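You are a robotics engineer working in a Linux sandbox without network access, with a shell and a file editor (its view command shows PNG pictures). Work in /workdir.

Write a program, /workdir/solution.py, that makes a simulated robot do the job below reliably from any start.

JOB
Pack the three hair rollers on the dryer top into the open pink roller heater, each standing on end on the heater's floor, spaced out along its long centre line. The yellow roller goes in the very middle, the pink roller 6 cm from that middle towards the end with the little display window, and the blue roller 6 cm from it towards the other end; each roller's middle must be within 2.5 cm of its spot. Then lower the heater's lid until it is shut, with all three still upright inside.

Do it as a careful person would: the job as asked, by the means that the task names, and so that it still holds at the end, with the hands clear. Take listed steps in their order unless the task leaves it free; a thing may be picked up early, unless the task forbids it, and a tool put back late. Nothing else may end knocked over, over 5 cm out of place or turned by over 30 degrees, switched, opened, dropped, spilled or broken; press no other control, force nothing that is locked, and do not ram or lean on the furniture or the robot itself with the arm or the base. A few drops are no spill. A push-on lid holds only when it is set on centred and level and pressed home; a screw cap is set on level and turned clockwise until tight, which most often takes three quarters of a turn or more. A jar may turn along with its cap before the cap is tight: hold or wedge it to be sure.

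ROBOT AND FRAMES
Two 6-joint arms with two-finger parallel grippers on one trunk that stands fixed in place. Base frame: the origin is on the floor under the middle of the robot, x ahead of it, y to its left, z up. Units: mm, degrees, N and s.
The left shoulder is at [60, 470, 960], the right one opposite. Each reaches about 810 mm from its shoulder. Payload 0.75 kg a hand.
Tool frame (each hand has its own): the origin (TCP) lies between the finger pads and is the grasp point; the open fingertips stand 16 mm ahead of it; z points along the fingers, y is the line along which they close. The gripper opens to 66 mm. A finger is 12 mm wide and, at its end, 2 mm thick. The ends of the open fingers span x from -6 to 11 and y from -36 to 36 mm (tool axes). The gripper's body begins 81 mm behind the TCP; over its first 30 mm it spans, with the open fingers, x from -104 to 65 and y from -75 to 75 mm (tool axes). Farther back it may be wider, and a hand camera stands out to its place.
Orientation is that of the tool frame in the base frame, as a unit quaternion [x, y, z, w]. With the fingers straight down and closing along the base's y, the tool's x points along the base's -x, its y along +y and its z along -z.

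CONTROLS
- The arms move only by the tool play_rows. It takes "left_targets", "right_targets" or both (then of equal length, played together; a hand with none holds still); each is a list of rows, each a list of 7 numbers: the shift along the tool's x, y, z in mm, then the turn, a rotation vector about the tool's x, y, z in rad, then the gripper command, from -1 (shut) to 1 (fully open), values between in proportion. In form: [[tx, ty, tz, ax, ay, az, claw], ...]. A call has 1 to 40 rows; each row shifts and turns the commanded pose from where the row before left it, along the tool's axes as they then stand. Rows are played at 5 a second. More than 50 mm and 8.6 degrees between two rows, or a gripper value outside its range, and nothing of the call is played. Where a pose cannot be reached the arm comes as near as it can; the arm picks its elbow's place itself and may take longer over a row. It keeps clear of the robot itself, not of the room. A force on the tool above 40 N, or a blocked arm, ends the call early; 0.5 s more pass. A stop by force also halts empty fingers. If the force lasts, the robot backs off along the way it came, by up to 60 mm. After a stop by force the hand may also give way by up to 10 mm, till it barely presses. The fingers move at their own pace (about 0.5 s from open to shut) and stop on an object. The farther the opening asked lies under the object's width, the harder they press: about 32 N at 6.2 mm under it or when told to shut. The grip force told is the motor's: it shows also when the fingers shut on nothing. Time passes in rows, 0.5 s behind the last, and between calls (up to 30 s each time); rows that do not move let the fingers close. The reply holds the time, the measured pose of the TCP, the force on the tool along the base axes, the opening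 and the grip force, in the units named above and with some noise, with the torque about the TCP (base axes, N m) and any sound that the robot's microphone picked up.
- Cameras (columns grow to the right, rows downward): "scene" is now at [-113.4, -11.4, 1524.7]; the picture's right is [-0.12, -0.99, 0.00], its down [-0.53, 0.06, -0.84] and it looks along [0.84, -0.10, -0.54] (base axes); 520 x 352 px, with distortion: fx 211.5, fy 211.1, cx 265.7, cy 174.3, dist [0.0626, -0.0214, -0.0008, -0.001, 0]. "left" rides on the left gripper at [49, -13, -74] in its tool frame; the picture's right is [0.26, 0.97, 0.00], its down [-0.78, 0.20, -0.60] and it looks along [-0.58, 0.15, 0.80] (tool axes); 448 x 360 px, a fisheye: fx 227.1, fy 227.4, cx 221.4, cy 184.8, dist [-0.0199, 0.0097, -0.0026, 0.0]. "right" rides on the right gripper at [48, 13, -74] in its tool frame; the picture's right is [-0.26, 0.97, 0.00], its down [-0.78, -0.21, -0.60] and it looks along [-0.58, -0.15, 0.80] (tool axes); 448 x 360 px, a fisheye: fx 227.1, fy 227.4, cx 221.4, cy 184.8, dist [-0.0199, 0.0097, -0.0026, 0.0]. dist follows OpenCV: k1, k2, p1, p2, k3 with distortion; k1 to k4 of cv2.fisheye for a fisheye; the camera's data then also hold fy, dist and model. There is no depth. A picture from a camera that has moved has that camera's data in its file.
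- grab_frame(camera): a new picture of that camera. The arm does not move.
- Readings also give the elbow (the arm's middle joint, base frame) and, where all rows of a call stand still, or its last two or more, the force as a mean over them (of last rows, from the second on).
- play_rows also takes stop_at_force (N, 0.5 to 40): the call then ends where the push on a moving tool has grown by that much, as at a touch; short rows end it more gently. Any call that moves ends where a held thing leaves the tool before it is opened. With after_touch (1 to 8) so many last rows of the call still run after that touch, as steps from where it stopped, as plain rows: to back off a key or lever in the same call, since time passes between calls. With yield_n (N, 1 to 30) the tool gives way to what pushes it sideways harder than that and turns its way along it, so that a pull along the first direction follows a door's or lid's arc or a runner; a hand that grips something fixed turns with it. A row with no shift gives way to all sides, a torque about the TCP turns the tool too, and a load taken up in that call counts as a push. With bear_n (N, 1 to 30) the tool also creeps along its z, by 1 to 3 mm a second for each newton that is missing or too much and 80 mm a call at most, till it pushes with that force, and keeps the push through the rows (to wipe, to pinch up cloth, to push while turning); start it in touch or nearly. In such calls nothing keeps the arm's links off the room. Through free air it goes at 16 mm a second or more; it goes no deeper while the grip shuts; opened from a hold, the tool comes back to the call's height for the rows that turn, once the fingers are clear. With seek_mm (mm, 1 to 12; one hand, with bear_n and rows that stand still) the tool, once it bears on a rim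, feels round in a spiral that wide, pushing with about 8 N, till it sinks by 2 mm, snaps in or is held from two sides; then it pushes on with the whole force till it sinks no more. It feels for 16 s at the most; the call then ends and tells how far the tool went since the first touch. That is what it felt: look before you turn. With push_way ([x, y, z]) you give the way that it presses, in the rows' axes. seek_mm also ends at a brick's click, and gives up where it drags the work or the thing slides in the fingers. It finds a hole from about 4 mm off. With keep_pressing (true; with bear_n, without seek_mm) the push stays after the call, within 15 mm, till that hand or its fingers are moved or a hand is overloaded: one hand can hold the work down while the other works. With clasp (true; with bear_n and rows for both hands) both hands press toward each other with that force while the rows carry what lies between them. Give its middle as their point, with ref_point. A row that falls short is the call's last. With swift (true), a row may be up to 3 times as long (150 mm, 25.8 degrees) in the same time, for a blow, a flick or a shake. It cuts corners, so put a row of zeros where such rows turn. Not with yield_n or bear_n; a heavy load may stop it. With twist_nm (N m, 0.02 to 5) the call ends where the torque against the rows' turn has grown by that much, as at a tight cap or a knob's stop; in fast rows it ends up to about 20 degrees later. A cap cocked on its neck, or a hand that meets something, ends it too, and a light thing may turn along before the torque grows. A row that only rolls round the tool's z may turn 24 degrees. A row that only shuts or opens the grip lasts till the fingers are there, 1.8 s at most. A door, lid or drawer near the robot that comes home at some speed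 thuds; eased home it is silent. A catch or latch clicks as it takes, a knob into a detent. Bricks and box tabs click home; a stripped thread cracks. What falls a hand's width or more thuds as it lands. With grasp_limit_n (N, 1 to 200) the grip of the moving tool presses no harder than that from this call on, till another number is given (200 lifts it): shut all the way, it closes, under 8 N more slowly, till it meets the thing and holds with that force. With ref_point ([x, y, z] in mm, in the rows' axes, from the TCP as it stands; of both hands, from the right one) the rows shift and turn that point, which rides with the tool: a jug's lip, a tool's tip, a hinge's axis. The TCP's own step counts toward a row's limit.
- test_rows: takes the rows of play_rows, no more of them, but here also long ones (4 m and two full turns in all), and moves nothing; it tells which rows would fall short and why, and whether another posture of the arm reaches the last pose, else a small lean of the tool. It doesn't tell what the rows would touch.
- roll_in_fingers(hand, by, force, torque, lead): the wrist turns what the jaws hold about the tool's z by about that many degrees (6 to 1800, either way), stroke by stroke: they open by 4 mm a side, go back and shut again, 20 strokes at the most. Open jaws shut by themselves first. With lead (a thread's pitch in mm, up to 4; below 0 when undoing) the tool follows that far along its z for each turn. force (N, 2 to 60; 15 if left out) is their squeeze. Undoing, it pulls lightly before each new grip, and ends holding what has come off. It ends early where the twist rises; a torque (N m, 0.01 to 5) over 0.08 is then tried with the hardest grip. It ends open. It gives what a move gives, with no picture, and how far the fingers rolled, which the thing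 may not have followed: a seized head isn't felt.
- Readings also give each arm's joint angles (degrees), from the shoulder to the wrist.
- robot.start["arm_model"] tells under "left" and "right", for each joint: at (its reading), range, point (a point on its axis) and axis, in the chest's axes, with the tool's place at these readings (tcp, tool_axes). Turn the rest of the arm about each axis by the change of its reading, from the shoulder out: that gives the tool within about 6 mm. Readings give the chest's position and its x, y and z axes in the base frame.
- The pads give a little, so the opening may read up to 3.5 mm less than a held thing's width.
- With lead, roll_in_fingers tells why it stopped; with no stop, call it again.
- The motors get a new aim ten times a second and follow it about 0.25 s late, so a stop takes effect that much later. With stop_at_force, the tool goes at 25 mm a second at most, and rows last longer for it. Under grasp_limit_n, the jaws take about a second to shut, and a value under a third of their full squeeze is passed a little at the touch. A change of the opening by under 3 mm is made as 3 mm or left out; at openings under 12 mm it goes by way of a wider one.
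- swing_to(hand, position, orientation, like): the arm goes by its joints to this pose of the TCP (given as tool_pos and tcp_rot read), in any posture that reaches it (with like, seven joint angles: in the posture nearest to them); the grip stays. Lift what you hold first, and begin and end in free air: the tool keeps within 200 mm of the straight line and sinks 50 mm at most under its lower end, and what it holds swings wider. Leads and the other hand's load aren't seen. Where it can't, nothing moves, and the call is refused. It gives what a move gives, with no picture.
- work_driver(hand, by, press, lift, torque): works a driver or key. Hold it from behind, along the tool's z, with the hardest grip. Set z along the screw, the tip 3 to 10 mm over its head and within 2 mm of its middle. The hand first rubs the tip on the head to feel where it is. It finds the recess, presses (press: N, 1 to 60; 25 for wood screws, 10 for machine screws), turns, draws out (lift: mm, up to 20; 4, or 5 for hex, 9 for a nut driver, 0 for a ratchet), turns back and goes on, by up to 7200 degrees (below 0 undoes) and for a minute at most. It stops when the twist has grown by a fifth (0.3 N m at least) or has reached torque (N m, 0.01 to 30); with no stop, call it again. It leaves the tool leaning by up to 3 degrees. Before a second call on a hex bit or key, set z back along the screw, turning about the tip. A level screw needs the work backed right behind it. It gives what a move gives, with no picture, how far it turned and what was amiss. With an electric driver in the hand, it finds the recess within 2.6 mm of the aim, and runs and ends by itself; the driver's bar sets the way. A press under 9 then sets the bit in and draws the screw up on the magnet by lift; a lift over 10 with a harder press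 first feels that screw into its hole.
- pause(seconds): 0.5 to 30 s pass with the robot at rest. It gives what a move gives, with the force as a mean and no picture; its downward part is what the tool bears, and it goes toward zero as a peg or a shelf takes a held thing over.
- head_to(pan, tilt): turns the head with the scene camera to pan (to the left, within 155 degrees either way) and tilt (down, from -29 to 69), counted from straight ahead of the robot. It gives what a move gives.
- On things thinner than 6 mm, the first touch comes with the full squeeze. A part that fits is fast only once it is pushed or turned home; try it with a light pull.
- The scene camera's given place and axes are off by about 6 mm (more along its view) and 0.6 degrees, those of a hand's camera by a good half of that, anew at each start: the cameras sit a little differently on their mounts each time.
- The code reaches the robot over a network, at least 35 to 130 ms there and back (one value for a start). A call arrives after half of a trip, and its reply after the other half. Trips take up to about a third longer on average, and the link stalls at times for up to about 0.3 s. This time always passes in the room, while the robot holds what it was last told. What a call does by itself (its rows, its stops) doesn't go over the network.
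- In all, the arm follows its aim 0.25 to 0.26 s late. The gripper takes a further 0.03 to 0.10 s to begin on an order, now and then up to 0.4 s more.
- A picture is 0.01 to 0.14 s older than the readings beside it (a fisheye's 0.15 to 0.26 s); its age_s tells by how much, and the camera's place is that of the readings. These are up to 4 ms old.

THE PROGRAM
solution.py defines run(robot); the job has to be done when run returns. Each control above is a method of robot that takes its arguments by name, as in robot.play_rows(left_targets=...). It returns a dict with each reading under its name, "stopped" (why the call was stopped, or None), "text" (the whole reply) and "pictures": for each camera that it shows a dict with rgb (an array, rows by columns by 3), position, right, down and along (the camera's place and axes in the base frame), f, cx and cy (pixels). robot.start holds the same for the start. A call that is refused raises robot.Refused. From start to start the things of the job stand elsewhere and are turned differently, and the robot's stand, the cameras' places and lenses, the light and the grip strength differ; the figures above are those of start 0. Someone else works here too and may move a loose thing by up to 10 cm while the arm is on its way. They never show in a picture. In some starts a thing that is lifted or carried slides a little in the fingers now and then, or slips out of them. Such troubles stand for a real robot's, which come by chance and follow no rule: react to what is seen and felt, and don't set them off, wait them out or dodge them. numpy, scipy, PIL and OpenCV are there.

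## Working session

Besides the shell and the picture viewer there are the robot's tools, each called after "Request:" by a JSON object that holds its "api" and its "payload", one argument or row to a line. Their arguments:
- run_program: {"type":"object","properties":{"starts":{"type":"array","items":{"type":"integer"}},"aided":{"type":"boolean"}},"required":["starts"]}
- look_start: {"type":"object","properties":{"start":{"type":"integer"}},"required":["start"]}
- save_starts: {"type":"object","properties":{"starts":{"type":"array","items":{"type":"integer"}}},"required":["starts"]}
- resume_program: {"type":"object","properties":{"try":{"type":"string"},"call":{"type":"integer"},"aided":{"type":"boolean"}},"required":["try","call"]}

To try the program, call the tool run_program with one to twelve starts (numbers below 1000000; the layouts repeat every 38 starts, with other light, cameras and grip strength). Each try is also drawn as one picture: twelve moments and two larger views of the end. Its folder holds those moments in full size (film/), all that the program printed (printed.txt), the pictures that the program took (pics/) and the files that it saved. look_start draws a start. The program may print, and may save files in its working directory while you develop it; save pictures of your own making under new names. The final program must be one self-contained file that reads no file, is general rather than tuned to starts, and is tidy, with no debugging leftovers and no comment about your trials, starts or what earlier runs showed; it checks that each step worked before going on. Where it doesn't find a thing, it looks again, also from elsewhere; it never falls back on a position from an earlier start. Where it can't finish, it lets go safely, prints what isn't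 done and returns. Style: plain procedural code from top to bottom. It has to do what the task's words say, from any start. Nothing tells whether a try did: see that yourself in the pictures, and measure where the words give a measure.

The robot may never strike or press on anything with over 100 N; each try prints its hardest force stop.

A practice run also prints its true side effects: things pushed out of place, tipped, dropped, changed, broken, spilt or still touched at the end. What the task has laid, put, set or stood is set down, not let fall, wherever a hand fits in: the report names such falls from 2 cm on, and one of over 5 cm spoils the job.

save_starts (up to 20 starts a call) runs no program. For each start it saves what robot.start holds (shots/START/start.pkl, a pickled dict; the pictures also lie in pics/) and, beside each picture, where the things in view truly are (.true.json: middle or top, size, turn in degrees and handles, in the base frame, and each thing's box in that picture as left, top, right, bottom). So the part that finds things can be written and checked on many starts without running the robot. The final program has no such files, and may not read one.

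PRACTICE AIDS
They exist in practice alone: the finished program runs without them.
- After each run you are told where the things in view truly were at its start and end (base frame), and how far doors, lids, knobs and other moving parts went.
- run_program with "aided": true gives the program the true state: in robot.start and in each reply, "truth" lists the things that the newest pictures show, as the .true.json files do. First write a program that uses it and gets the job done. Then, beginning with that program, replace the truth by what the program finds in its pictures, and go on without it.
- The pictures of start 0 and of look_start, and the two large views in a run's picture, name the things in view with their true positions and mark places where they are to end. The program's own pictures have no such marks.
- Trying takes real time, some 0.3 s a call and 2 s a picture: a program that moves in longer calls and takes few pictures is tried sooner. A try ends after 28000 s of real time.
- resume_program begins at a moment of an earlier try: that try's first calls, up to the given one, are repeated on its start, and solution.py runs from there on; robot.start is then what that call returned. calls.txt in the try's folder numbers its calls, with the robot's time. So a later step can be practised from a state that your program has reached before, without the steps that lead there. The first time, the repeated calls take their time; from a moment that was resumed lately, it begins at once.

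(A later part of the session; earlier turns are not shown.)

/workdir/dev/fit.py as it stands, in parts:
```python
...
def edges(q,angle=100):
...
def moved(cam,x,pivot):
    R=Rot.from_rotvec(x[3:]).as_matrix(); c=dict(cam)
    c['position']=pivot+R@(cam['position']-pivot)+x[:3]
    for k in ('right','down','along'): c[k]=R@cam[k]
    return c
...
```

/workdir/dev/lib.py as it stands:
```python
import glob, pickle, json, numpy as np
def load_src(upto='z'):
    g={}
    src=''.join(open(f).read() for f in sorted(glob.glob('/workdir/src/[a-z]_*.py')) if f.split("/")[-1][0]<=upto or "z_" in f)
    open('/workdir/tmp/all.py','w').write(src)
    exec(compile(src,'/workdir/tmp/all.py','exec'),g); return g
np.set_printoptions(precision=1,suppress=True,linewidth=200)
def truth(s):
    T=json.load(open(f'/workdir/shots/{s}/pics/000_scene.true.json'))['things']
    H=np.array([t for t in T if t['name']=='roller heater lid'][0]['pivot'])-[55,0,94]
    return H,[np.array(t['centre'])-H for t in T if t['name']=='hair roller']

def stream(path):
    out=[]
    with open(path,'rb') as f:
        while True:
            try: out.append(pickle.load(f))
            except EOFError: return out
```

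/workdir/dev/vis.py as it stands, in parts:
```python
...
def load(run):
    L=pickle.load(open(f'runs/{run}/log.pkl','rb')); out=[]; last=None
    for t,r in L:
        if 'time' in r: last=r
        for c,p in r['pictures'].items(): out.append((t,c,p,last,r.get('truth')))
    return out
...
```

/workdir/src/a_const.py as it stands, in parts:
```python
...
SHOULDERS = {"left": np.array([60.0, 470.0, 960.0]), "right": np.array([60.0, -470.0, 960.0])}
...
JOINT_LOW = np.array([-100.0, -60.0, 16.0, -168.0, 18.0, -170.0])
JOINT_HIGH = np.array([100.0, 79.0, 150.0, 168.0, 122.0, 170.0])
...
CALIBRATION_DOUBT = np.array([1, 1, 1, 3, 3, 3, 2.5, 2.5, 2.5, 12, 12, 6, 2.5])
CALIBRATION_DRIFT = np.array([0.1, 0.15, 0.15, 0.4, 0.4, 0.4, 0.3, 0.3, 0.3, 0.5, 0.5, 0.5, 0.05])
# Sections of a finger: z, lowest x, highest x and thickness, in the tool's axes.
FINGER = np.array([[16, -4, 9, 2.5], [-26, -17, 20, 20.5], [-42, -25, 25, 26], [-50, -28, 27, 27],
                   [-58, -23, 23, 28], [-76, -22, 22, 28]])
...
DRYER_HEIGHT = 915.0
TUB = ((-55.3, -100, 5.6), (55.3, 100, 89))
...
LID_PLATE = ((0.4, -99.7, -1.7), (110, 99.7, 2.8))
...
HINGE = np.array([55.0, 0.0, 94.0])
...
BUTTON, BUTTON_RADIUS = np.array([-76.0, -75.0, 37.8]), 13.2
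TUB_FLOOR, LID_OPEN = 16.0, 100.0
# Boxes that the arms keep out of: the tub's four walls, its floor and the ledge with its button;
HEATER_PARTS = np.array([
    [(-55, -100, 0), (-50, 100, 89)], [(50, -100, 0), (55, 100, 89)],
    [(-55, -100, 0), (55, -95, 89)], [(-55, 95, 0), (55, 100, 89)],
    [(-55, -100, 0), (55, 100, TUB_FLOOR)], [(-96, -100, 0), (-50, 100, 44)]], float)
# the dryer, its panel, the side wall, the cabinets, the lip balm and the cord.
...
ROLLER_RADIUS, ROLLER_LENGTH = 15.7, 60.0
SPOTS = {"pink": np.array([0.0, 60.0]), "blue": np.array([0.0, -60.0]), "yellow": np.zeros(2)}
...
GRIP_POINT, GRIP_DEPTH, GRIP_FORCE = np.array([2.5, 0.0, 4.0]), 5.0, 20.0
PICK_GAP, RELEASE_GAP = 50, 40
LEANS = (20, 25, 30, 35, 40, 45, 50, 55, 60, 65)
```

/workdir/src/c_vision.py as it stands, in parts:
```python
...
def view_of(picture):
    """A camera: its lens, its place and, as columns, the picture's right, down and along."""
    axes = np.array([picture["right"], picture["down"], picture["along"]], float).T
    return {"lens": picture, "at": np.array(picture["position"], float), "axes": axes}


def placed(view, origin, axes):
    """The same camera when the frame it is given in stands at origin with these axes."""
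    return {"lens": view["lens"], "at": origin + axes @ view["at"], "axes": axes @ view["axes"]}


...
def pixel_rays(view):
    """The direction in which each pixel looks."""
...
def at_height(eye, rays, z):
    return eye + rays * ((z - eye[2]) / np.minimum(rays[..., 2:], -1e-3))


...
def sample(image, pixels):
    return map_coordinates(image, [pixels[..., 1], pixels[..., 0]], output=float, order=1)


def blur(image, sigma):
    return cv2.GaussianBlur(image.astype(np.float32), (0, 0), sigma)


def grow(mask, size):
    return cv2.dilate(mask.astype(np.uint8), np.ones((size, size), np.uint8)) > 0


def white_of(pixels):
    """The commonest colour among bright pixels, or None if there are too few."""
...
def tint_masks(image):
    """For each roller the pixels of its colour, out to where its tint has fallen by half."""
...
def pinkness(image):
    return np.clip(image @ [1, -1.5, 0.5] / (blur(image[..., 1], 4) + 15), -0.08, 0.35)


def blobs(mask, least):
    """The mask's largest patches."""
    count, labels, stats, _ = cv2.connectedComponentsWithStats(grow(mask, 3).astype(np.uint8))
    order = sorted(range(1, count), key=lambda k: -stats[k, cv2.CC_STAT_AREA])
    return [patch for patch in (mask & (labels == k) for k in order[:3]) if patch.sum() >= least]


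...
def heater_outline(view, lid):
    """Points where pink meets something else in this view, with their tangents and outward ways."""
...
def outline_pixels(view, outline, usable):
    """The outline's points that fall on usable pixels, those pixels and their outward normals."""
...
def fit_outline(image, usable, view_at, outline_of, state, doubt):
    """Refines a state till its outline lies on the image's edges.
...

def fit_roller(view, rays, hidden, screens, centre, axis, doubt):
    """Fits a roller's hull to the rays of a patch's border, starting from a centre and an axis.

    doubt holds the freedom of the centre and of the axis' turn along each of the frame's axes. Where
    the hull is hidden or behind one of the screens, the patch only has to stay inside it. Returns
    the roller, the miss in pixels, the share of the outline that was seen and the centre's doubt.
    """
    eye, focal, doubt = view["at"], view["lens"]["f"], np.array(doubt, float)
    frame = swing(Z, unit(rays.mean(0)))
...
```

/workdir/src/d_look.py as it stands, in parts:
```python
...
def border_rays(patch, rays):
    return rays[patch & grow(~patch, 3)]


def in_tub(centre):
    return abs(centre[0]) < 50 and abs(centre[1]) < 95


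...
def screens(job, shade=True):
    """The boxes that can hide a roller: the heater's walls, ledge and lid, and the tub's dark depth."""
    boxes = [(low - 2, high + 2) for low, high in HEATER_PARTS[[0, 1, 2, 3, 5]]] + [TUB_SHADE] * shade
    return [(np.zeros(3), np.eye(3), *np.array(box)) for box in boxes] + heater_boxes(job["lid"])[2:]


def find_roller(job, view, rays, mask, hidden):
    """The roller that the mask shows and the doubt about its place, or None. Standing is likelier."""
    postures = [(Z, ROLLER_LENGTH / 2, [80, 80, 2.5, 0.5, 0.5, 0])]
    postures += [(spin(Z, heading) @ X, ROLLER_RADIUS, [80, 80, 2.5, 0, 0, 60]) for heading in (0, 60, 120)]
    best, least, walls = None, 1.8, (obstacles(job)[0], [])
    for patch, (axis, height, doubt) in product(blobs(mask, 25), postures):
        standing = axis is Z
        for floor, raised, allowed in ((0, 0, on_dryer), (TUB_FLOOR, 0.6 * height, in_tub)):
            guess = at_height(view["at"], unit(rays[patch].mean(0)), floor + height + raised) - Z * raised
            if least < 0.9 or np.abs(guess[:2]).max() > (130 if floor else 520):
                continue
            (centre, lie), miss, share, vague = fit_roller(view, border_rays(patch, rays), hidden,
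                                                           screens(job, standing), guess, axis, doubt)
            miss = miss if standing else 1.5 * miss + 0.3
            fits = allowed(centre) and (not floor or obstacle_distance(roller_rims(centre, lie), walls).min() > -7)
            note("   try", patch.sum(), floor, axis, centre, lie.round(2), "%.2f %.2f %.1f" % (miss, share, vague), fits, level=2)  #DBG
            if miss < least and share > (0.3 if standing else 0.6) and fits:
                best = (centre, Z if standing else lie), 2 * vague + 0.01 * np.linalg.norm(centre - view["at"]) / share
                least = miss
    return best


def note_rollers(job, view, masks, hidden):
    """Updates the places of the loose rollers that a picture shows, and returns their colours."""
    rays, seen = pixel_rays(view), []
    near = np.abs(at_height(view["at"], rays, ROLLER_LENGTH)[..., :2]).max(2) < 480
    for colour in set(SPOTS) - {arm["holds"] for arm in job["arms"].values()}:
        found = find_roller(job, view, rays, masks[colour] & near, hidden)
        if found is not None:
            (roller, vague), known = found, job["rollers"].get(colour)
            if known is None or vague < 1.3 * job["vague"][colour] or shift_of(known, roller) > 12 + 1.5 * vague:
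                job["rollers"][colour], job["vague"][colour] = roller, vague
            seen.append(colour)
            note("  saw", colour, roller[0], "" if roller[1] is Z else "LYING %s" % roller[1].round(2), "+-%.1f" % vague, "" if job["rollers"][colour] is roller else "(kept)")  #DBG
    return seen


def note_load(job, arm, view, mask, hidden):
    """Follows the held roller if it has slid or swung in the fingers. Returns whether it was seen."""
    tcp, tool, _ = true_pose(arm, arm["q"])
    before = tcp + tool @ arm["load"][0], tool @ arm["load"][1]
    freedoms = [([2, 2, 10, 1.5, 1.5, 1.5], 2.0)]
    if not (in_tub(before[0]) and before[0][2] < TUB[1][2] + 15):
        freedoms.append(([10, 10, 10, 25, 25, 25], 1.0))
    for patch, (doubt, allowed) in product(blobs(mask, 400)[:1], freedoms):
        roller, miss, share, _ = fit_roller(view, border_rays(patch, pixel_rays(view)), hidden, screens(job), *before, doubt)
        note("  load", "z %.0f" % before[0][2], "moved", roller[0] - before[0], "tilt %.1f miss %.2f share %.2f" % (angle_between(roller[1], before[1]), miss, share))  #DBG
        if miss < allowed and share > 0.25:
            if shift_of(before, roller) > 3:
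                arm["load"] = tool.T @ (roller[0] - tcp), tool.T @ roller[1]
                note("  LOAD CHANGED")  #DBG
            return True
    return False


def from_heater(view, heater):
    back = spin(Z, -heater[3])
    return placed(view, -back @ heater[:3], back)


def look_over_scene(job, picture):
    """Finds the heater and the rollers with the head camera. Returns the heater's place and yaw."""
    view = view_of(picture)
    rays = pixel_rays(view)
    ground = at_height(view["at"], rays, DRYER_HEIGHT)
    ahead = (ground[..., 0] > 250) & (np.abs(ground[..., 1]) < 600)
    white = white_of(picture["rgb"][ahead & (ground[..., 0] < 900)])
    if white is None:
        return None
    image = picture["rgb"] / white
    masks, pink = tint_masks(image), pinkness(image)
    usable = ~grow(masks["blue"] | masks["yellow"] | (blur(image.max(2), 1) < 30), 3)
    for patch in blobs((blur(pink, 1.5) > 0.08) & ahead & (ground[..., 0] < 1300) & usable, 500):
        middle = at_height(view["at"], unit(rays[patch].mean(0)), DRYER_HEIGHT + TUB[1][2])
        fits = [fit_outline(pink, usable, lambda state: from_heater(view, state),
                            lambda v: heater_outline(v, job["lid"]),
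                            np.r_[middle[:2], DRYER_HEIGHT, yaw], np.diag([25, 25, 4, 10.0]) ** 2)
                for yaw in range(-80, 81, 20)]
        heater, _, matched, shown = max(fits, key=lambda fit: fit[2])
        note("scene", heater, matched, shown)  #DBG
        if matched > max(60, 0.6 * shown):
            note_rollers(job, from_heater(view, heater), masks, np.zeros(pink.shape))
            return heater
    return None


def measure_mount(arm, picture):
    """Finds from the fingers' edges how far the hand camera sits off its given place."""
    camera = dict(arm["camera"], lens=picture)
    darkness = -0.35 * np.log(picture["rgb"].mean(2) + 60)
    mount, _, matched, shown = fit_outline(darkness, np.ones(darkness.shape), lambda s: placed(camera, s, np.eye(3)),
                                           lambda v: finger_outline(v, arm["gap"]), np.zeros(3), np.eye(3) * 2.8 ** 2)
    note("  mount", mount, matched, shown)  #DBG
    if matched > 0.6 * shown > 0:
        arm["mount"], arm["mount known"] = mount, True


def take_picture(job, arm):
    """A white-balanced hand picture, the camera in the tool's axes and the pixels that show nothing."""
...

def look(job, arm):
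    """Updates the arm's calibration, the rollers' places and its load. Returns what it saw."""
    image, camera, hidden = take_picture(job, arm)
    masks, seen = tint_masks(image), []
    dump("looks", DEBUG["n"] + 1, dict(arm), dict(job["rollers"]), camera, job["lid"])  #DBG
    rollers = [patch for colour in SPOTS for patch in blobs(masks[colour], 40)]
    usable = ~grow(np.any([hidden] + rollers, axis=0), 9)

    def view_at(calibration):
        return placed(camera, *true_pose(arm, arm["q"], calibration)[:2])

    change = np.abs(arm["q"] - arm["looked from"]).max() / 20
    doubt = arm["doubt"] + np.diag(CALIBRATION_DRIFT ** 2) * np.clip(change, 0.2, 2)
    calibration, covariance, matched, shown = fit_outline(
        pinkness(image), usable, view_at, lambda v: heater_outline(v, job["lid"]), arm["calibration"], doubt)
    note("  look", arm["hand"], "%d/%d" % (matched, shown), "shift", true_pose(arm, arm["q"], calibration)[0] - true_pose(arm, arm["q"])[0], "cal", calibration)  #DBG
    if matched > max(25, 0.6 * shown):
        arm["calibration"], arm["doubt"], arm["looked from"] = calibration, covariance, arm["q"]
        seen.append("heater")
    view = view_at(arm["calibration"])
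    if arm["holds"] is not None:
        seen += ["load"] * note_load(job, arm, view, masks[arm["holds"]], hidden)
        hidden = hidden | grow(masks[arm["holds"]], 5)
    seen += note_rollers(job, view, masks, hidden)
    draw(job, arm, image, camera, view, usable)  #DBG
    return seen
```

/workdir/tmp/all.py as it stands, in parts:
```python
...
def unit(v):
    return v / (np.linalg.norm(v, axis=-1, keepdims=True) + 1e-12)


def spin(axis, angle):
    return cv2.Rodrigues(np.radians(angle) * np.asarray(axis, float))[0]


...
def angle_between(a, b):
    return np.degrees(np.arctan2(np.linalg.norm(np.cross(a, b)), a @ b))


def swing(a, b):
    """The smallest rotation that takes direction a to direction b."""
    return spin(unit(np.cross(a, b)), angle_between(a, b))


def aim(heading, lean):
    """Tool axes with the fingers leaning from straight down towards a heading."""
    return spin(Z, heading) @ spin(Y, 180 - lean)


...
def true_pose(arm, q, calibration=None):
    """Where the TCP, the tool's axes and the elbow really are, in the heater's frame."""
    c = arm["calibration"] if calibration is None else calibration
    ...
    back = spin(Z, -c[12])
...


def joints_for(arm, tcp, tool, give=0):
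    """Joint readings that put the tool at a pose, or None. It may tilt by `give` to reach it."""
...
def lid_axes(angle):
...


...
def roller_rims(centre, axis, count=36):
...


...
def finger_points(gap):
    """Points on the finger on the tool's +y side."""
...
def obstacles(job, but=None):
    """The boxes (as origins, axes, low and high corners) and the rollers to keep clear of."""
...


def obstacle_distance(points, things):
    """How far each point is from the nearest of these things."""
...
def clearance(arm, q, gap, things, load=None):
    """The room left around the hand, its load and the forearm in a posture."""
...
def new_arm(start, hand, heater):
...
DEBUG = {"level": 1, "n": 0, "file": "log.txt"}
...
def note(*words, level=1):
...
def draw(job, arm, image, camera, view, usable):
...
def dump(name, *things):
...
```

```bash
cd /workdir && python3 - <<'E'
def sub(path, old, new):
    s=open(path).read(); assert s.count(old)==1,(path,old[:60],s.count(old)); open(path,'w').write(s.replace(old,new))
d='src/d_look.py'
s=open(d).read()
i=s.index("def note_load"); j=s.index("def from_heater")
s=s[:i]+'''def note_load(job, arm, view, mask, hidden):
    """Follows the held roller if it has slid or swung in the fingers. Returns whether it was seen."""
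    tcp, tool, _ = true_pose(arm, arm["q"])
    before = tcp + tool @ arm["load"][0], tool @ arm["load"][1]
    freedoms = [([2, 2, 10, 1.5, 1.5, 1.5], 2.6), ([10, 10, 10, 25, 25, 25], 1.3)]
    for patch, (doubt, allowed) in product(blobs(mask, 400)[:1], freedoms):
        (centre, axis), miss, share, _ = fit_roller(view, border_rays(patch, pixel_rays(view)), hidden,
                                                    screens(job), *before, doubt)
        note("  load", "z %.0f" % before[0][2], "moved", centre - before[0], "tilt %.1f miss %.2f share %.2f" % (angle_between(axis, before[1]), miss, share))  #DBG
        swung = angle_between(axis, before[1]) > 6
        if miss < allowed and share > (0.45 if swung else 0.05):
            if swung or np.linalg.norm((centre - before[0]) * [0.7, 0.7, 1]) > 3.5:
                arm["load"] = tool.T @ (centre - tcp), tool.T @ axis if swung else arm["load"][1]
                note("  LOAD CHANGED")  #DBG
            return True
    return False


'''+s[j:]
s=s.replace("postures = [(Z, ROLLER_LENGTH / 2, [80, 80, 2.5, 0.5, 0.5, 0])]","postures = [(Z, ROLLER_LENGTH / 2, [80, 80, 1.5, 0.5, 0.5, 0])]").replace("[80, 80, 2.5, 0, 0, 60]","[80, 80, 1.5, 0, 0, 60]")
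open(d,'w').write(s)
E
cat > dev/t3.py <<'E'
import sys,time; sys.path.insert(0,'dev')
from lib import *; g=load_src('e'); globals().update(g)
DEBUG.update(file=None,dir='tmp/',level=0)
for s in range(38):
    d=pickle.load(open(f'shots/{s}/start.pkl','rb')); H,Rs=truth(s); t0=time.time()
    job={'arms':{},'rollers':{},'vague':{},'lid':100.,'room':(np.zeros(3),np.eye(3))}
    heater=look_over_scene(job,d['pictures']['scene'])
    out=[]
    for c,(p,a) in job['rollers'].items():
        k=min(Rs,key=lambda r:np.linalg.norm(r-p)) ; out.append(f"{c[0]}{np.linalg.norm((p-k)[:2]):.0f}/{job['vague'][c]:.0f}{'' if a is Z else ' LYING'}")
    print(s,len(Rs),*sorted(out),end=' | ' if s%4<3 else '\n')
E
python3 dev/t3.py
```

```text
0 2 b2/14 p1/13 | 1 2 b3/14 p2/13 | 2 3 b2/16 p2/14 y8/37 | 3 2 b2/13 p1/14
4 3 b1/14 p1/13 y1/18 | 5 2 b4/14 p0/14 | 6 2 b2/13 p3/16 | 7 3 b2/15 p0/12 y1/22
8 3 b2/14 p1/12 y1/15 | 9 3 b3/14 p1/13 | 10 2 p1/15 y3/15 | 11 3 b0/12 p0/13 y3/15
12 3 b0/13 p0/15 y10/28 | 13 3 b1/15 p1/12 y29/16 LYING | 14 3 b1/13 p1/12 y1/24 | 15 3 b2/14 p2/12 y2/21
16 3 b1/13 p2/12 y2/14 | 17 3 b2/14 p2/14 y7/16 | 18 3 b1/14 p1/13 y2/15 | 19 3 b1/13 p1/16
20 2 b1/15 p1/12 | 21 3 b2/13 p0/12 | 22 3 b1/14 p0/14 y1/16 | 23 3 b1/15 y3/15
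24 3 b3/14 p0/12 y7/35 | 25 2 b1/12 p2/15 | 26 3 b2/15 p1/13 y5/16 | 27 2 b2/14 p1/14
28 3 b2/13 p1/14 y4/16 | 29 3 b0/13 p2/15 y2/16 | 30 3 b1/12 p1/13 y2/15 | 31 3 b2/12 p2/13 y1/14
32 3 b1/14 p1/13 | 33 3 b2/15 p2/13 | 34 3 b5/16 p1/14 y5/17 | 35 3 b1/12 p1/12 y3/16
36 3 b2/13 p1/13 | 37 3 b1/14 p1/12 y5/15 | 
```

```bash
cd /workdir && python3 - <<'E'
def sub(path, old, new):
    s=open(path).read(); assert s.count(old)==1,(path,old[:60],s.count(old)); open(path,'w').write(s.replace(old,new))
sub('src/d_look.py','''        found = find_roller(job, view, rays, masks[colour] & near, hidden)
''','''        others = grow(np.any([mask for other, mask in masks.items() if other != colour], axis=0), 5)
        found = find_roller(job, view, rays, masks[colour] & near, hidden | others)
''')
sub('src/d_look.py','np.zeros(pink.shape))','np.zeros(pink.shape, bool))')
sub('src/d_look.py','''        hidden = hidden | grow(masks[arm["holds"]], 5)
''','')
E
cat > dev/t15.py <<'E'
import sys,time; sys.path.insert(0,'dev')
from lib import *; g=load_src('e'); globals().update(g)
d=pickle.load(open('shots/0/start.pkl','rb'))
job={'arms':{},'rollers':{},'vague':{},'lid':100.,'room':(np.zeros(3),np.eye(3))}
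things=obstacles(job); things=([a[:-1] for a in things[0]],[])
JOINT_LOW[2]=float(sys.argv[1])
for H,r in (((490,40),(166,-66)),((540,-110),(154,-76)),((540,-110),(107,-52)),((540,-110),(118,-81)),((490,40),(163,-106)),((490,40),(112,-100)),((490,40),(111,104)),((490,-160),(150,-60))):
    out=[]
    for hand in SHOULDERS:
        arm=new_arm(d,hand,np.r_[H,915,0])
        for lean in range(30,76,5):
            best=(-99,)
            for h in range(-120,121,3):
                tool=aim(h,lean); axis=tool.T@Z; tcp=np.r_[r,30]-tool@(GRIP_POINT-axis*25)
                q=joints_for(arm,tcp,tool)
                if q is not None: best=max(best,(clearance(arm,q,46,things),h,q[2]))
            if best[0]>-3: out.append('%s%d:c%.0f h%d b%.0f'%(hand[0],lean,*best))
    print(H,r,*out,sep=' | ')
E
python3 dev/t15.py 16; python3 dev/t15.py 8 | head -3; python3 - <<'E'
import pickle
d=pickle.load(open('/workdir/shots/0/start.pkl','rb'))
for j in d['arm_model']['right']['joints'] if 'joints' in d['arm_model']['right'] else d['arm_model']['right'].items(): print(j)
E
```

```text
(490, 40) | (166, -66) | r55:c-1 h42 b24 | r60:c-0 h60 b19 | r65:c6 h66 b19 | r70:c12 h69 b20 | r75:c13 h72 b19
(540, -110) | (154, -76) | r40:c-2 h45 b16 | r45:c-2 h51 b24 | r50:c-1 h63 b16 | r55:c0 h66 b21 | r60:c4 h69 b22 | r65:c13 h72 b21 | r70:c20 h75 b18 | r75:c13 h75 b22
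(540, -110) | (107, -52) | r40:c-2 h0 b36 | r45:c-2 h3 b45 | r50:c-2 h30 b59 | r55:c-2 h0 b55 | r60:c-2 h3 b61 | r65:c-1 h87 b18 | r70:c-1 h87 b22 | r75:c-1 h87 b25
(540, -110) | (118, -81) | r35:c-2 h54 b27 | r40:c-2 h60 b31 | r45:c-0 h75 b17 | r50:c1 h78 b19 | r55:c4 h81 b19 | r60:c8 h84 b16 | r65:c10 h84 b22 | r70:c12 h84 b26 | r75:c13 h87 b20
(490, 40) | (163, -106) | r45:c-1 h27 b19 | r50:c14 h60 b17 | r55:c25 h66 b19 | r60:c36 h72 b17 | r65:c28 h75 b18 | r70:c20 h69 b36 | r75:c13 h54 b54
(490, 40) | (112, -100) | l60:c-2 h-33 b18 | l65:c-2 h-30 b26 | r35:c-2 h57 b16 | r40:c-1 h66 b23 | r45:c2 h75 b22 | r50:c9 h81 b21 | r55:c14 h84 b23 | r60:c18 h87 b23 | r65:c21 h90 b21 | r70:c20 h87 b33 | r75:c13 h78 b49
(490, 40) | (111, 104) | l30:c0 h-78 b18 | l35:c4 h-84 b20 | l40:c7 h-84 b28 | l45:c8 h-84 b34 | l50:c8 h-84 b39 | l55:c7 h-84 b43 | l60:c3 h-87 b43 | l65:c-2 h24 b47 | l70:c-2 h-18 b83 | l75:c-2 h-27 b87
(490, -160) | (150, -60) | r30:c-2 h69 b20 | r35:c-2 h66 b33 | r40:c-1 h81 b20 | r45:c4 h84 b21 | r50:c9 h87 b19 | r55:c12 h87 b25 | r60:c22 h90 b21 | r65:c27 h90 b25 | r70:c20 h84 b40 | r75:c13 h84 b42
(490, 40) | (166, -66) | r55:c-1 h42 b24 | r60:c3 h63 b13 | r65:c12 h69 b9 | r70:c15 h72 b11 | r75:c13 h72 b19
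(540, -110) | (154, -76) | r40:c-1 h48 b12 | r45:c-2 h51 b24 | r50:c-1 h63 b16 | r55:c2 h69 b11 | r60:c8 h72 b12 | r65:c18 h75 b9 | r70:c20 h75 b18 | r75:c13 h75 b22
(540, -110) | (107, -52) | r40:c-2 h0 b36 | r45:c-2 h3 b45 | r50:c-2 h30 b59 | r55:c-2 h0 b55 | r60:c-1 h87 b10 | r65:c-1 h87 b18 | r70:c-1 h87 b22 | r75:c-1 h87 b25
('at', [0.0, -19.26, 0.0, 91.01, 0.08, 108.88, 0.12])
('range', [[-175.0, 175.0], [-104.0, 70.0], [0.0, 0.0], [2.0, 178.0], [-175.0, 175.0], [-105.0, 126.0], [-175.0, 175.0]])
('point', [[60.0, -470.0, -48.0], [60.0, -470.0, 0.0], [60.0, -470.0, 0.0], [17.3, -470.0, 302.9], [207.2, -470.0, 365.5], [302.2, -470.0, 396.8], [301.0, -469.8, 292.1]])
('axis', [[0.0, 0.0, 1.0], [-0.0001, 1.0, 0.0], [0.0, 0.0, 0.0], [-0.0001, 1.0, 0.0], [0.9497, 0.0001, 0.3132], [-0.0005, 1.0, 0.0013], [-0.011, 0.0013, -0.9999]])
('slides', [False, False, False, False, False, False, False])
('tcp', [300.0, -469.7, 197.1])
('tool_axes', [[-0.9999, 0.0024, 0.0102], [0.0024, 1.0, 0.0013], [-0.0102, 0.0013, -0.9999]])
```

```bash
cd /workdir && python3 - <<'E'
def sub(path, old, new):
    s=open(path).read(); assert s.count(old)==1,(path,old[:60],s.count(old)); open(path,'w').write(s.replace(old,new))
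a='src/a_const.py'
sub(a,'''    [(-55, -100, 0), (-50, 100, 89)], [(50, -100, 0), (55, 100, 89)],
    [(-55, -100, 0), (55, -95, 89)], [(-55, 95, 0), (55, 100, 89)],
''','''    [(-55, -96, 0), (-50, 96, 89)], [(50, -96, 0), (55, 96, 89)],
    [(-51, -100, 0), (51, -95, 89)], [(-51, 95, 0), (51, 100, 89)],
''')
sub(a,'''PICK_GAP, RELEASE_GAP = 50, 40
LEANS = (20, 25, 30, 35, 40, 45, 50, 55, 60, 65)
''','''PICK_GAP, NARROW_GAP, RELEASE_GAP = 50, 41, 39
LEANS = range(20, 76, 5)
# The lid is led by fingers astride its side edge, this far out from the hinge and in from the edge.
FINGERTIP, LID_HOLD, LID_INSET, LID_GAP = np.array([2.5, 0.0, 16.0]), 90.0, 14.0, 13
''')
sub(a,'''CALIBRATION_DRIFT = np.array([0.1, 0.15, 0.15, 0.4, 0.4, 0.4, 0.3, 0.3, 0.3, 0.5, 0.5, 0.5, 0.05])
''','''CALIBRATION_DRIFT = np.array([0.1, 0.15, 0.15, 0.4, 0.4, 0.4, 0.3, 0.3, 0.3, 0.5, 0.5, 0.5, 0.05])
CALIBRATION_JOLT = np.array([0, 0, 0, 0, 0, 0, 0, 0, 0, 12, 12, 0, 4])
''')

c='src/c_vision.py'
sub(c,'''def fit_roller(''','''def fit_lid(image, usable, view, sigma):
    """The lid's angle at which the heater's outline lies best on the image's edges."""
    usable = usable.astype(np.float32)
    down, right = np.gradient(blur(image * usable, sigma) / (blur(usable, sigma) + 1e-3)) * usable

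    def match(angle):
        _, pixels, normals = outline_pixels(view, heater_outline(view, angle), usable)
        falls = -sigma * (sample(right, pixels) * normals[:, 0] + sample(down, pixels) * normals[:, 1])
        return (np.clip(falls, 0, 0.04) - 0.015).sum()

    note("  lid scan", [(a, round(float(match(a)), 1)) for a in (0, 2, 4, 6, 8, 10, 12, 15, 20, 40, 70, 100)])  #DBG
    return max(range(LID_OPEN + 3), key=match)


def fit_roller(''')
sub(a,"TUB_FLOOR, LID_OPEN = 16.0, 100.0","TUB_FLOOR, LID_OPEN = 16.0, 100")

d='src/d_look.py'
s=open(d).read()
i=s.index("def look_over_scene"); j=s.index("def measure_mount")
s=s[:i]+'''def follow_heater(job, heater):
    """Carries what is known over into the heater's new frame, if the heater has been moved."""
    change = (heater - job.setdefault("heater", heater)) * [1, 1, 0, 1]
    if np.linalg.norm(change * [1, 1, 0, 2]) > 15:
        print("The heater has been moved.")
        origin, axes = -spin(Z, -heater[3]) @ change[:3], spin(Z, -change[3])
        job["heater"], job["room"] = heater, (origin + axes @ job["room"][0], axes @ job["room"][1])
        for colour, (centre, axis) in job["rollers"].items():
            if not in_tub(centre):
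                job["rollers"][colour] = origin + axes @ centre, Z if axis is Z else axes @ axis
        for arm in job["arms"].values():
            arm["calibration"] = arm["calibration"] + np.r_[np.zeros(9), change]
            arm["doubt"] = arm["doubt"] + np.diag(CALIBRATION_JOLT ** 2)


def survey(job):
    """Finds the heater and the rollers with the head camera. Returns whether it found the heater."""
    picture = job["robot"].grab_frame(camera="scene")["pictures"]["scene"]
    view = view_of(picture)
    rays = pixel_rays(view)
    ground = at_height(view["at"], rays, DRYER_HEIGHT)
    ahead = (ground[..., 0] > 250) & (np.abs(ground[..., 1]) < 600)
    white = white_of(picture["rgb"][ahead & (ground[..., 0] < 900)])
    if white is None:
        return False
    image = picture["rgb"] / white
    masks, pink, dark = tint_masks(image), pinkness(image), blur(image.max(2), 1) < 30
    usable = ~grow(masks["blue"] | masks["yellow"] | dark, 3)
    for patch in blobs((blur(pink, 1.5) > 0.08) & ahead & (ground[..., 0] < 1300) & usable, 500):
        middle = at_height(view["at"], unit(rays[patch].mean(0)), DRYER_HEIGHT + TUB[1][2])
        fits = [fit_outline(pink, usable, lambda state: from_heater(view, state),
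                            lambda v: heater_outline(v, job["lid"]),
                            np.r_[middle[:2], DRYER_HEIGHT, yaw], np.diag([25, 25, 4, 10.0]) ** 2)
                for yaw in range(-80, 81, 20)]
        heater, _, matched, shown = max(fits, key=lambda fit: fit[2])
        note("scene", heater, matched, shown)  #DBG
        if matched > max(80, 0.7 * shown):
            follow_heater(job, heater)
            note_rollers(job, from_heater(view, heater), masks, grow(dark, 5))
            job["lost"] = False
            return True
    return False


'''+s[j:]
i=s.index("def look(job, arm)")
s=s[:i]+'''def look(job, arm, lid_moved=False):
    """Updates the arm's calibration, its load and the rollers' places. Returns what it saw."""
    image, camera, hidden = take_picture(job, arm)
    masks, pink, seen = tint_masks(image), pinkness(image), []
    dump("looks", DEBUG["n"] + 1, dict(arm), dict(job["rollers"]), camera, job["lid"])  #DBG
    usable = ~grow(np.any([hidden] + [patch for colour in SPOTS for patch in blobs(masks[colour], 40)], axis=0), 9)

    def view_at(calibration):
        return placed(camera, *true_pose(arm, arm["q"], calibration)[:2])

    if lid_moved:
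        job["lid"] = fit_lid(pink, usable, view_at(arm["calibration"]), 3.0)
    drift = np.diag(CALIBRATION_DRIFT ** 2) * np.clip(np.abs(arm["q"] - arm["looked from"]).max() / 20, 0.2, 2)
    for jolt, least, share in ((0, 25, 0.6), (1, 60, 0.8)):
        calibration, doubt, matched, shown = fit_outline(
            pink, usable, view_at, lambda view: heater_outline(view, job["lid"]),
            arm["calibration"], arm["doubt"] + drift + jolt * np.diag(CALIBRATION_JOLT ** 2))
        note("  look", arm["hand"], "JOLT" * jolt, "%d/%d" % (matched, shown), "shift", true_pose(arm, arm["q"], calibration)[0] - true_pose(arm, arm["q"])[0], "cal", calibration)  #DBG
        if matched > max(least, share * shown):
            arm["calibration"], arm["doubt"], arm["looked from"] = calibration, doubt, arm["q"]
            seen.append("heater")
        if seen or shown < 60:
            break
    else:
        job["lost"] = True
    view = view_at(arm["calibration"])
    if lid_moved and "heater" in seen:
        job["lid"] = fit_lid(pink, usable, view, 1.2)
        note("  LID", job["lid"])  #DBG
    if arm["holds"] is not None and note_load(job, arm, view, masks[arm["holds"]], hidden):
        seen.append("load")
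    if job["lid"] > 60 and not job["lost"]:
        seen += note_rollers(job, view, masks, hidden)
    draw(job, arm, image, camera, view, usable)  #DBG
    return seen
'''
open(d,'w').write(s)
E
cat > src/f_plan.py <<'E'


# ---------------------------------------------------------------- choosing grasps and places

def load_at(lean):
    """Centre and upward axis, in the tool's axes, of a roller taken at this lean."""
    axis = aim(0, lean).T @ Z
    return GRIP_POINT - axis * (ROLLER_LENGTH / 2 - GRIP_DEPTH), axis


def strain(path):
    """A penalty for postures near the ends of the joints' ranges."""
    spare = np.minimum(np.array(path) - JOINT_LOW, JOINT_HIGH - np.array(path)).min(0)
    return 0.25 * np.maximum([0, 4, 12, 10, 12, 10] - spare, 0).sum() + 0.01 * abs(path[0][3])


def grasps(job, colour, roller, choices, step=3):
    """For each (hand, lean), the best way to take a roller: (score, tool axes, its top's way, gap)."""
    (centre, axis), things, best = roller, obstacles(job, colour), {}
    for (hand, lean), end, heading in product(choices, (1,) if axis is Z else (1, -1), range(-180, 180, step)):
        arm, tool = job["arms"][hand], swing(Z, end * axis) @ aim(heading, lean)
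        tcp = centre - tool @ load_at(lean)[0]
        path = [joints_for(arm, tcp, tool) if tool[2, 2] < -0.2 else None]
        if path[0] is not None:
            path += [joints_for(arm, tcp - back * tool[:, 2], tool, back // 10) for back in (35, 80)]
        if any(q is None for q in path):
            continue
        for gap, room in ((PICK_GAP, 16.0), (NARROW_GAP, 5.0)):
            cost, least = strain(path[:1]) + 12 * abs(tool[2, 1]), best.get((hand, lean), (-np.inf,))[0]
            for q in path:
                if room > 1.5 and room - cost > least:
                    room = min(room, clearance(arm, q, gap, things))
            if room > 1.5 and room - cost > least:
                best[hand, lean] = room - cost, tool, end * axis, gap
    return best


def standing_pose(load, place, heading, tilt):
    """TCP and tool axes that stand the load on a place, with the tool leaning `tilt` too much."""
    centre, axis = load
    tool = aim(0, np.degrees(np.arctan2(-axis[0], -axis[2])))
    tool = spin(Z, heading) @ spin(Y, -tilt) @ swing(tool @ axis, Z) @ tool
    lowest = (roller_rims(centre, axis) @ tool[2]).min()
    return np.r_[place[:2] - (tool @ centre)[:2], place[2] - lowest], tool


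def hover_height(place):
    return TUB[1][2] - TUB_FLOOR + 15 if in_tub(place) else 45


def over(arm, tcp, tool, height):
    """The posture at a height on the way down to a pose; higher up it lies a little nearer."""
    back = unit(tool[:, 2] * [1, 1, 0]) * 0.25 * max(height - 25, 0)
    return joints_for(arm, tcp + height * Z - back, tool, int(max(height - 10, 0) / 6))


def rate_setting(arm, load, setting, things, least):
    """The room on the way down to a place and out again, less the strain; -inf if under `least`."""
    tcp, tool = standing_pose(load, *setting)
    room, cost = 10.0, None
    for height in (0, 20, 45, 70, hover_height(setting[0])):
        q = over(arm, tcp, tool, height)
        if q is None:
            return -np.inf
        cost = strain([q]) if cost is None else cost
        if room - cost > least:
            held = (2 * ROLLER_RADIUS, things, load) if height else (RELEASE_GAP, things)
            room = min(room, clearance(arm, q, *held))
        if room < 1.5 or room - cost <= least:
            return -np.inf
    return room - cost


def best_setting(job, arm, colour, load, places, tilts=(0,)):
    """The best score and (place, heading, tilt) for standing a load on one of the (place, cost) pairs."""
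    things, best = obstacles(job, colour), (-np.inf, None)
    for tilt, (place, cost), heading in product(tilts, places, sorted(range(-90, 91, 10), key=abs)):
        cost += 0.08 * tilt ** 2
        if 10 - cost > best[0]:
            score = rate_setting(arm, load, (place, heading, tilt), things, best[0] + cost) - cost
            if score > best[0]:
                best = score, (place, heading, tilt)
    return best


def tub_places(colour):
    """Places near a roller's spot, each with a cost for how far off it lies."""
    spot = SPOTS[colour]
    inward = -np.sign(spot[1]) * np.array([0, 4, 8, 11]) if spot[1] else (0, -4, 4)
    places = [(np.r_[spot + [x, y], TUB_FLOOR], 0.02 * (x * x + y * y)) for x, y in product((0, 5, 10), inward)]
    return sorted(places, key=lambda place: place[1])


def tub_scores(job, colour):
    """The (hand, lean) pairs that can stand the roller on its spot well enough, with their scores."""
    scores = {(hand, lean): best_setting(job, arm, colour, load_at(lean), tub_places(colour))[0]
              for (hand, arm), lean in product(job["arms"].items(), LEANS[:5])}
    enough = min(max(scores.values()) - 2, 2.5)
    return {key: score for key, score in scores.items() if score > enough}


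def staging_places(job, colour, fits, near):
    """Free places beside the heater from which a roller can be taken again and put in, with costs."""
    things, places = obstacles(job, colour), []
    for x, y in product((-140, -85, -30, 25), (-225, -170, 170, 225)):
        centre = np.array([x, y, ROLLER_LENGTH / 2])
        if obstacle_distance(centre[None] + 30 * Z, things)[0] > 50:
            options = grasps(job, colour, (centre, Z), fits, 20)
            score = max((min(grasp[0], 10) + fits[key] for key, grasp in options.items()), default=0)
            places.append((np.array([x, y, 0.0]), 20 - score + 0.015 * np.linalg.norm(centre - near)))
    return sorted(places, key=lambda place: place[1])


def choose_grasp(job, colour):
    """(hand, lean, tool axes, the top's way, gap): one that fits into the tub, else one for a regrasp."""
    roller, fits = job["rollers"][colour], tub_scores(job, colour)
    options = grasps(job, colour, roller, fits)
    scores = {key: 0.5 * grasp[0] + fits[key] for key, grasp in options.items() if grasp[0] > 4}
    if fits and not scores:
        options = grasps(job, colour, roller, product(SHOULDERS, LEANS))
        places = staging_places(job, colour, fits, roller[0]) if options else []
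        for (hand, lean), grasp in options.items():
            score, setting = best_setting(job, job["arms"][hand], colour, load_at(lean), places)
            if setting is not None:
                scores[hand, lean] = grasp[0] + 0.3 * score + fits.get((hand, lean), -4)
    note("plan", colour, "fits", *["%s%d:%.0f" % (k[0][0], k[1], v) for k, v in fits.items()], "grasps", *["%s%d:%.0f" % (k[0][0], k[1], v[0]) for k, v in options.items()])  #DBG
    if not scores:
        return None
    key = max(scores, key=scores.get)
    return (*key, *options[key][1:])


def choose_setting(job, arm, aside=False):
    """(place, heading, tilt) for the held roller: its spot if that can be done, else beside the heater."""
    colour, tilts = arm["holds"], (0, 3, -3, 6, -6)
    score, setting = best_setting(job, arm, colour, arm["load"], tub_places(colour), tilts)
    if aside or score < 0:
        fits = tub_scores(job, colour)
        if aside or score < max(fits.values(), default=np.inf) - 4:
            places = staging_places(job, colour, fits, true_pose(arm, arm["q"])[0])
            score, setting = best_setting(job, arm, colour, arm["load"], places, tilts + (10, -10))
    note("setting %.1f" % score, setting)  #DBG
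    return setting


def astride_lid(arm, angle, flip, slant, inset):
    """The posture with the fingertips either side of the lid, `inset` in from its side edge."""
    side, axes = np.sign(SHOULDERS[arm["hand"]][1]), lid_axes(angle)
    along, across = axes @ [-np.sin(np.radians(slant)), -side * np.cos(np.radians(slant)), 0], flip * axes[:, 2]
    tool = np.c_[np.cross(across, along), across, along]
    edge = HINGE + axes @ [LID_HOLD, side * LID_PLATE[1][1], 0.5]
    return joints_for(arm, edge + inset * along - tool @ FINGERTIP, tool)


def choose_lowering(job):
    """The arm and the postures that lead the lid down: coming in, along its arc, and drawing out."""
    best, things = (np.inf, None), obstacles(dict(job, lid=0))
    angles = np.linspace(job["lid"], 9, 13)
    for arm, flip, first, last in product(job["arms"].values(), (1, -1), (0, 15, 30), (0, 15, 30)):
        coming = [astride_lid(arm, angles[0], flip, first, inset) for inset in (-45, -15, 0, LID_INSET)]
        arc = [astride_lid(arm, angle, flip, slant, LID_INSET) for angle, slant in zip(angles, np.linspace(first, last, 13))]
        leaving = [astride_lid(arm, angle, flip, last, inset) for angle, inset in ((7.5, 7), (6.5, 0), (7, -12), (12, -45))]
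        path = coming + arc + leaving
        if all(q is not None for q in path) and np.abs(np.diff(path, axis=0)).max() < 25:
            room = min(clearance(arm, q, LID_GAP, things) for q in coming + arc[:-2] + leaving[-1:])
            cost = strain(path) + 0.02 * (first + last) + np.abs(arm["q"] - path[0]).max() / 100 - 0.3 * min(room, 12)
            note("  lowering", arm["hand"], flip, first, last, "room %.0f cost %.1f" % (room, cost), path[3], path[-4], level=2)  #DBG
            if room > 4 and cost < best[0]:
                best = cost, (arm, coming, arc, leaving)
    return best[1]


def choose_pressing(job):
    """The arm and the postures that bring shut fingertips down on the lid's front and past its shut height."""
    best, things = (np.inf, None), obstacles(dict(job, lid=0))
    for arm, heading, lean in product(job["arms"].values(), range(-60, 61, 20), (30, 45)):
        tool = aim(heading, lean)
        spot = np.array([-38, np.sign(SHOULDERS[arm["hand"]][1]) * 25, HINGE[2] + LID_PLATE[1][2]])
        tcp = np.r_[spot[:2] - (tool @ FINGERTIP)[:2], spot[2] - (finger_points(0) @ tool[2]).min()]
        path = [joints_for(arm, tcp + height * Z, tool) for height in (55, 30, 12, 0, -6)]
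        if all(q is not None for q in path) and clearance(arm, path[2], 0, things) > 8:
            cost = strain(path) + 0.02 * lean + np.abs(arm["q"] - path[0]).max() / 40
            if cost < best[0]:
                best = cost, (arm, path)
    return best[1]
E
cat > dev/t6.py <<'E'
import sys,time; sys.path.insert(0,'dev')
from lib import *; g=load_src('f'); globals().update(g)
DEBUG.update(file=None,dir='tmp/',level=int(sys.argv[1]))
class Fake:
    def grab_frame(s,camera): return d
for s in map(int,sys.argv[2:]):
    d=pickle.load(open(f'shots/{s}/start.pkl','rb')); H,Rs=truth(s)
    job={'robot':Fake(),'arms':{},'rollers':{},'vague':{},'lid':100,'room':(np.zeros(3),np.eye(3))}
    survey(job)
    job['arms']={h:new_arm(d,h,np.r_[H,0]) for h in SHOULDERS}
    for r in Rs:
        k=[c for c,k in job['rollers'].items() if np.linalg.norm(r-k[0])<35]
        job['rollers'][k[0] if k else 'pink' if r[1]>0 else 'yellow']=(r,Z)
    if 'yellow' not in job['rollers']: job['rollers']['yellow']=(np.array([155,-76,30.]),Z)
    out=[]; t0=time.time()
    for c in [c for c in SPOTS if c in job['rollers']]:
      for k in range(3):
        r=job['rollers'][c][0]; gr=choose_grasp(job,c)
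        if gr is None: out.append(f'{c}{r[:2]} NONE'); break
        arm=job['arms'][gr[0]]; arm['holds']=c; arm['load']=load_at(gr[1]); del job['rollers'][c]; arm['q']=joints_for(arm,r-gr[2]@arm['load'][0],gr[2])
        room=clearance(arm,arm['q'],gr[4],obstacles(job)); b1=arm['q'][2]
        st=choose_setting(job,arm); tcp,tool=standing_pose(arm['load'],*st); q=over(arm,tcp,tool,0); room2=clearance(arm,q,RELEASE_GAP,obstacles(job))
        arm['holds']=arm['load']=None; job['rollers'][c]=(st[0]+30*Z,Z)
        out.append(f"{c[0]}:{gr[0][0]}{gr[1]}{'n' if gr[4]<45 else ''} c{room:.0f} b{b1:.0f}>({st[0][0]:.0f},{st[0][1]:.0f}) h{st[1]} t{st[2]} c{room2:.0f} b{q[2]:.0f}")
        if in_tub(st[0]): break
    lo,pr=choose_lowering(job),choose_pressing(job)
    print(s,' | '.join(out),'lid',lo and (lo[0]['hand'],round(np.array(lo[2])[:,2].min())),pr and pr[0]['hand'],'%.0fs'%(time.time()-t0),flush=True)
E
export OMP_NUM_THREADS=1 OPENBLAS_NUM_THREADS=1; (python3 dev/t6.py 0 0 9 14 20 & python3 dev/t6.py 0 32 33 23 21; wait)
```

```text
32 p:r30 c18 b34>(5,49) h10 t0 c11 b29 | b:r25 c41 b100>(0,-49) h-10 t0 c11 b47 | yellow[107. -52.] NONE lid ('right', 40) right 6s
0 p:r35 c41 b26>(5,49) h10 t-3 c11 b32 | b:r25 c41 b105>(0,-49) h-10 t0 c11 b47 | y:r70 c18 b26>(25,-170) h90 t0 c20 b65 | y:r25 c25 b70>(5,0) h50 t0 c6 b43 lid ('right', 40) right 10s
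33 p:r35 c29 b17>(5,49) h10 t-3 c11 b32 | b:r25 c41 b91>(0,-49) h-10 t0 c11 b47 | y:r75 c13 b29>(25,-170) h90 t0 c13 b66 | y:r25 c25 b70>(5,0) h50 t0 c6 b43 lid ('right', 40) right 11s
9 p:l25 c21 b90>(0,49) h10 t0 c11 b41 | b:r30 c22 b62>(-85,-170) h40 t0 c41 b90 | b:l40 c16 b28>(10,-49) h-10 t-3 c10 b25 | y:r75 c13 b26>(-85,-170) h-30 t0 c11 b76 | y:l40 c16 b28>(0,0) h0 t0 c4 b47 lid ('left', 56) left 16s
14 p:l30 c34 b95>(0,52) h10 t0 c8 b25 | b:r25 c18 b85>(0,-52) h-10 t0 c9 b29 | y:r35 c6 b40>(0,0) h0 t0 c7 b26 lid ('left', 50) right 6s
23 p:l40 c7 b28>(10,49) h10 t-3 c10 b50 | b:r20 c22 b52>(-85,-170) h40 t0 c42 b80 | b:l40 c16 b28>(10,-49) h-10 t-3 c10 b25 | y:r40 c18 b33>(-140,-170) h-70 t0 c37 b50 | y:l35 c38 b34>(0,0) h0 t0 c6 b41 lid ('left', 56) left 15s
20 p:r25 c34 b63>(0,49) h10 t0 c11 b57 | b:r25 c28 b90>(0,-49) h-10 t0 c11 b72 | y:r40 c9 b18>(0,0) h0 t0 c4 b78 lid ('right', 62) right 6s
21 p:l30 c34 b95>(0,52) h10 t0 c8 b25 | b:r25 c41 b93>(0,-52) h-10 t0 c9 b29 | y:r75 c11 b28>(25,-170) h90 t0 c13 b79 | y:r35 c32 b81>(0,0) h0 t0 c7 b26 lid ('right', 53) right 12s
```

```bash
cd /workdir && cat > dev/t16.py <<'E'
import sys,time; sys.path.insert(0,'dev')
from lib import *; g=load_src('f'); globals().update(g)
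d=pickle.load(open('shots/0/start.pkl','rb'))
for H in ((540,-110),(490,40),(490,-10),(490,-160)):
  job={'arms':{h:new_arm(d,h,np.r_[H,915,0]) for h in SHOULDERS},'rollers':{},'vague':{},'lid':100,'room':(np.zeros(3),np.eye(3))}
  for c in SPOTS:
    out=[]
    for h,arm in job['arms'].items():
        for lean in range(20,50,5):
            sc,st=best_setting(job,arm,c,load_at(lean),tub_places(c),(0,))
            if st is not None and sc>-3:
                q=over(arm,*standing_pose(load_at(lean),*st),0); out.append('%s%d:%.1f h%d c%.0f b%.0f'%(h[0],lean,sc,st[1],clearance(arm,q,RELEASE_GAP,obstacles(job)),q[2]))
    print(H,c,*out,sep=' | ')
    job['rollers'][c]=(np.r_[SPOTS[c]*50/60,46],Z)
E
python3 dev/t16.py
```

```text
(540, -110) | pink | r25:5.4 h20 c8 b23 | r30:6.9 h10 c11 b29 | r35:5.4 h10 c11 b36 | r40:3.3 h10 c7 b43 | r45:-0.3 h10 c2 b49
(540, -110) | blue | r20:4.0 h-40 c6 b24 | r25:7.4 h-10 c11 b47 | r30:6.8 h-10 c11 b51 | r35:5.3 h-10 c11 b55 | r40:3.2 h-10 c7 b60 | r45:-0.4 h-10 c2 b65
(540, -110) | yellow | r20:5.0 h40 c5 b35 | r25:5.1 h50 c6 b43 | r30:4.8 h0 c5 b44 | r35:4.9 h0 c5 b50 | r40:4.9 h0 c5 b56 | r45:1.9 h0 c2 b61
(490, 40) | pink | l20:1.8 h0 c3 b41 | l25:7.4 h10 c11 b41 | l30:6.8 h10 c11 b45 | l35:5.3 h10 c11 b48 | l40:3.2 h10 c7 b54 | l45:-0.4 h10 c2 b59
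(490, 40) | blue | l30:3.6 h-30 c8 b22 | l35:4.0 h-20 c7 b27 | l40:3.3 h-10 c7 b30 | l45:-0.4 h-10 c2 b36 | r25:-0.1 h60 c2 b28 | r35:0.5 h0 c4 b25 | r40:0.1 h-10 c3 b21 | r45:-0.9 h-10 c2 b26
(490, 40) | yellow | l20:5.0 h-40 c5 b29 | l25:5.1 h-50 c6 b40 | l30:4.7 h0 c5 b34 | l35:4.8 h0 c5 b41 | l40:4.9 h0 c5 b47 | l45:1.9 h0 c2 b52 | r35:0.7 h50 c3 b27
(490, -10) | pink | l20:0.4 h-50 c3 b31 | l25:2.8 h0 c6 b25 | l30:5.9 h10 c8 b25 | l35:5.1 h10 c7 b30 | l40:3.2 h10 c7 b35 | l45:-0.4 h10 c2 b42 | r35:-0.9 h50 c3 b21 | r40:-0.9 h30 c2 b28
(490, -10) | blue | r20:1.8 h0 c3 b28 | r25:7.2 h-10 c9 b29 | r30:6.8 h-10 c11 b33 | r35:5.3 h-10 c11 b37 | r40:3.2 h-10 c7 b43 | r45:-0.4 h-10 c2 b49
(490, -10) | yellow | l30:4.4 h-50 c6 b28 | l35:1.9 h-10 c3 b25 | l40:3.2 h0 c5 b21 | l45:1.9 h0 c2 b30 | r25:5.0 h50 c6 b27 | r30:4.4 h50 c6 b37 | r35:4.3 h0 c5 b26 | r40:4.9 h0 c5 b34 | r45:1.9 h0 c2 b40
(490, -160) | pink | r20:5.3 h40 c6 b53 | r25:7.4 h10 c11 b57 | r30:6.9 h10 c11 b61 | r35:5.3 h10 c11 b66 | r40:3.3 h10 c7 b70 | r45:-0.4 h10 c2 b73
(490, -160) | blue | r20:5.1 h-40 c6 b59 | r25:7.4 h-10 c11 b72 | r30:6.8 h-10 c11 b75 | r35:5.3 h-10 c11 b77 | r40:3.2 h-10 c7 b82 | r45:-0.5 h-10 c2 b86
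(490, -160) | yellow | r20:5.0 h40 c5 b64 | r25:5.1 h50 c6 b69 | r30:4.8 h0 c5 b70 | r35:4.8 h0 c5 b74 | r40:4.9 h0 c5 b78 | r45:1.9 h0 c2 b82
```

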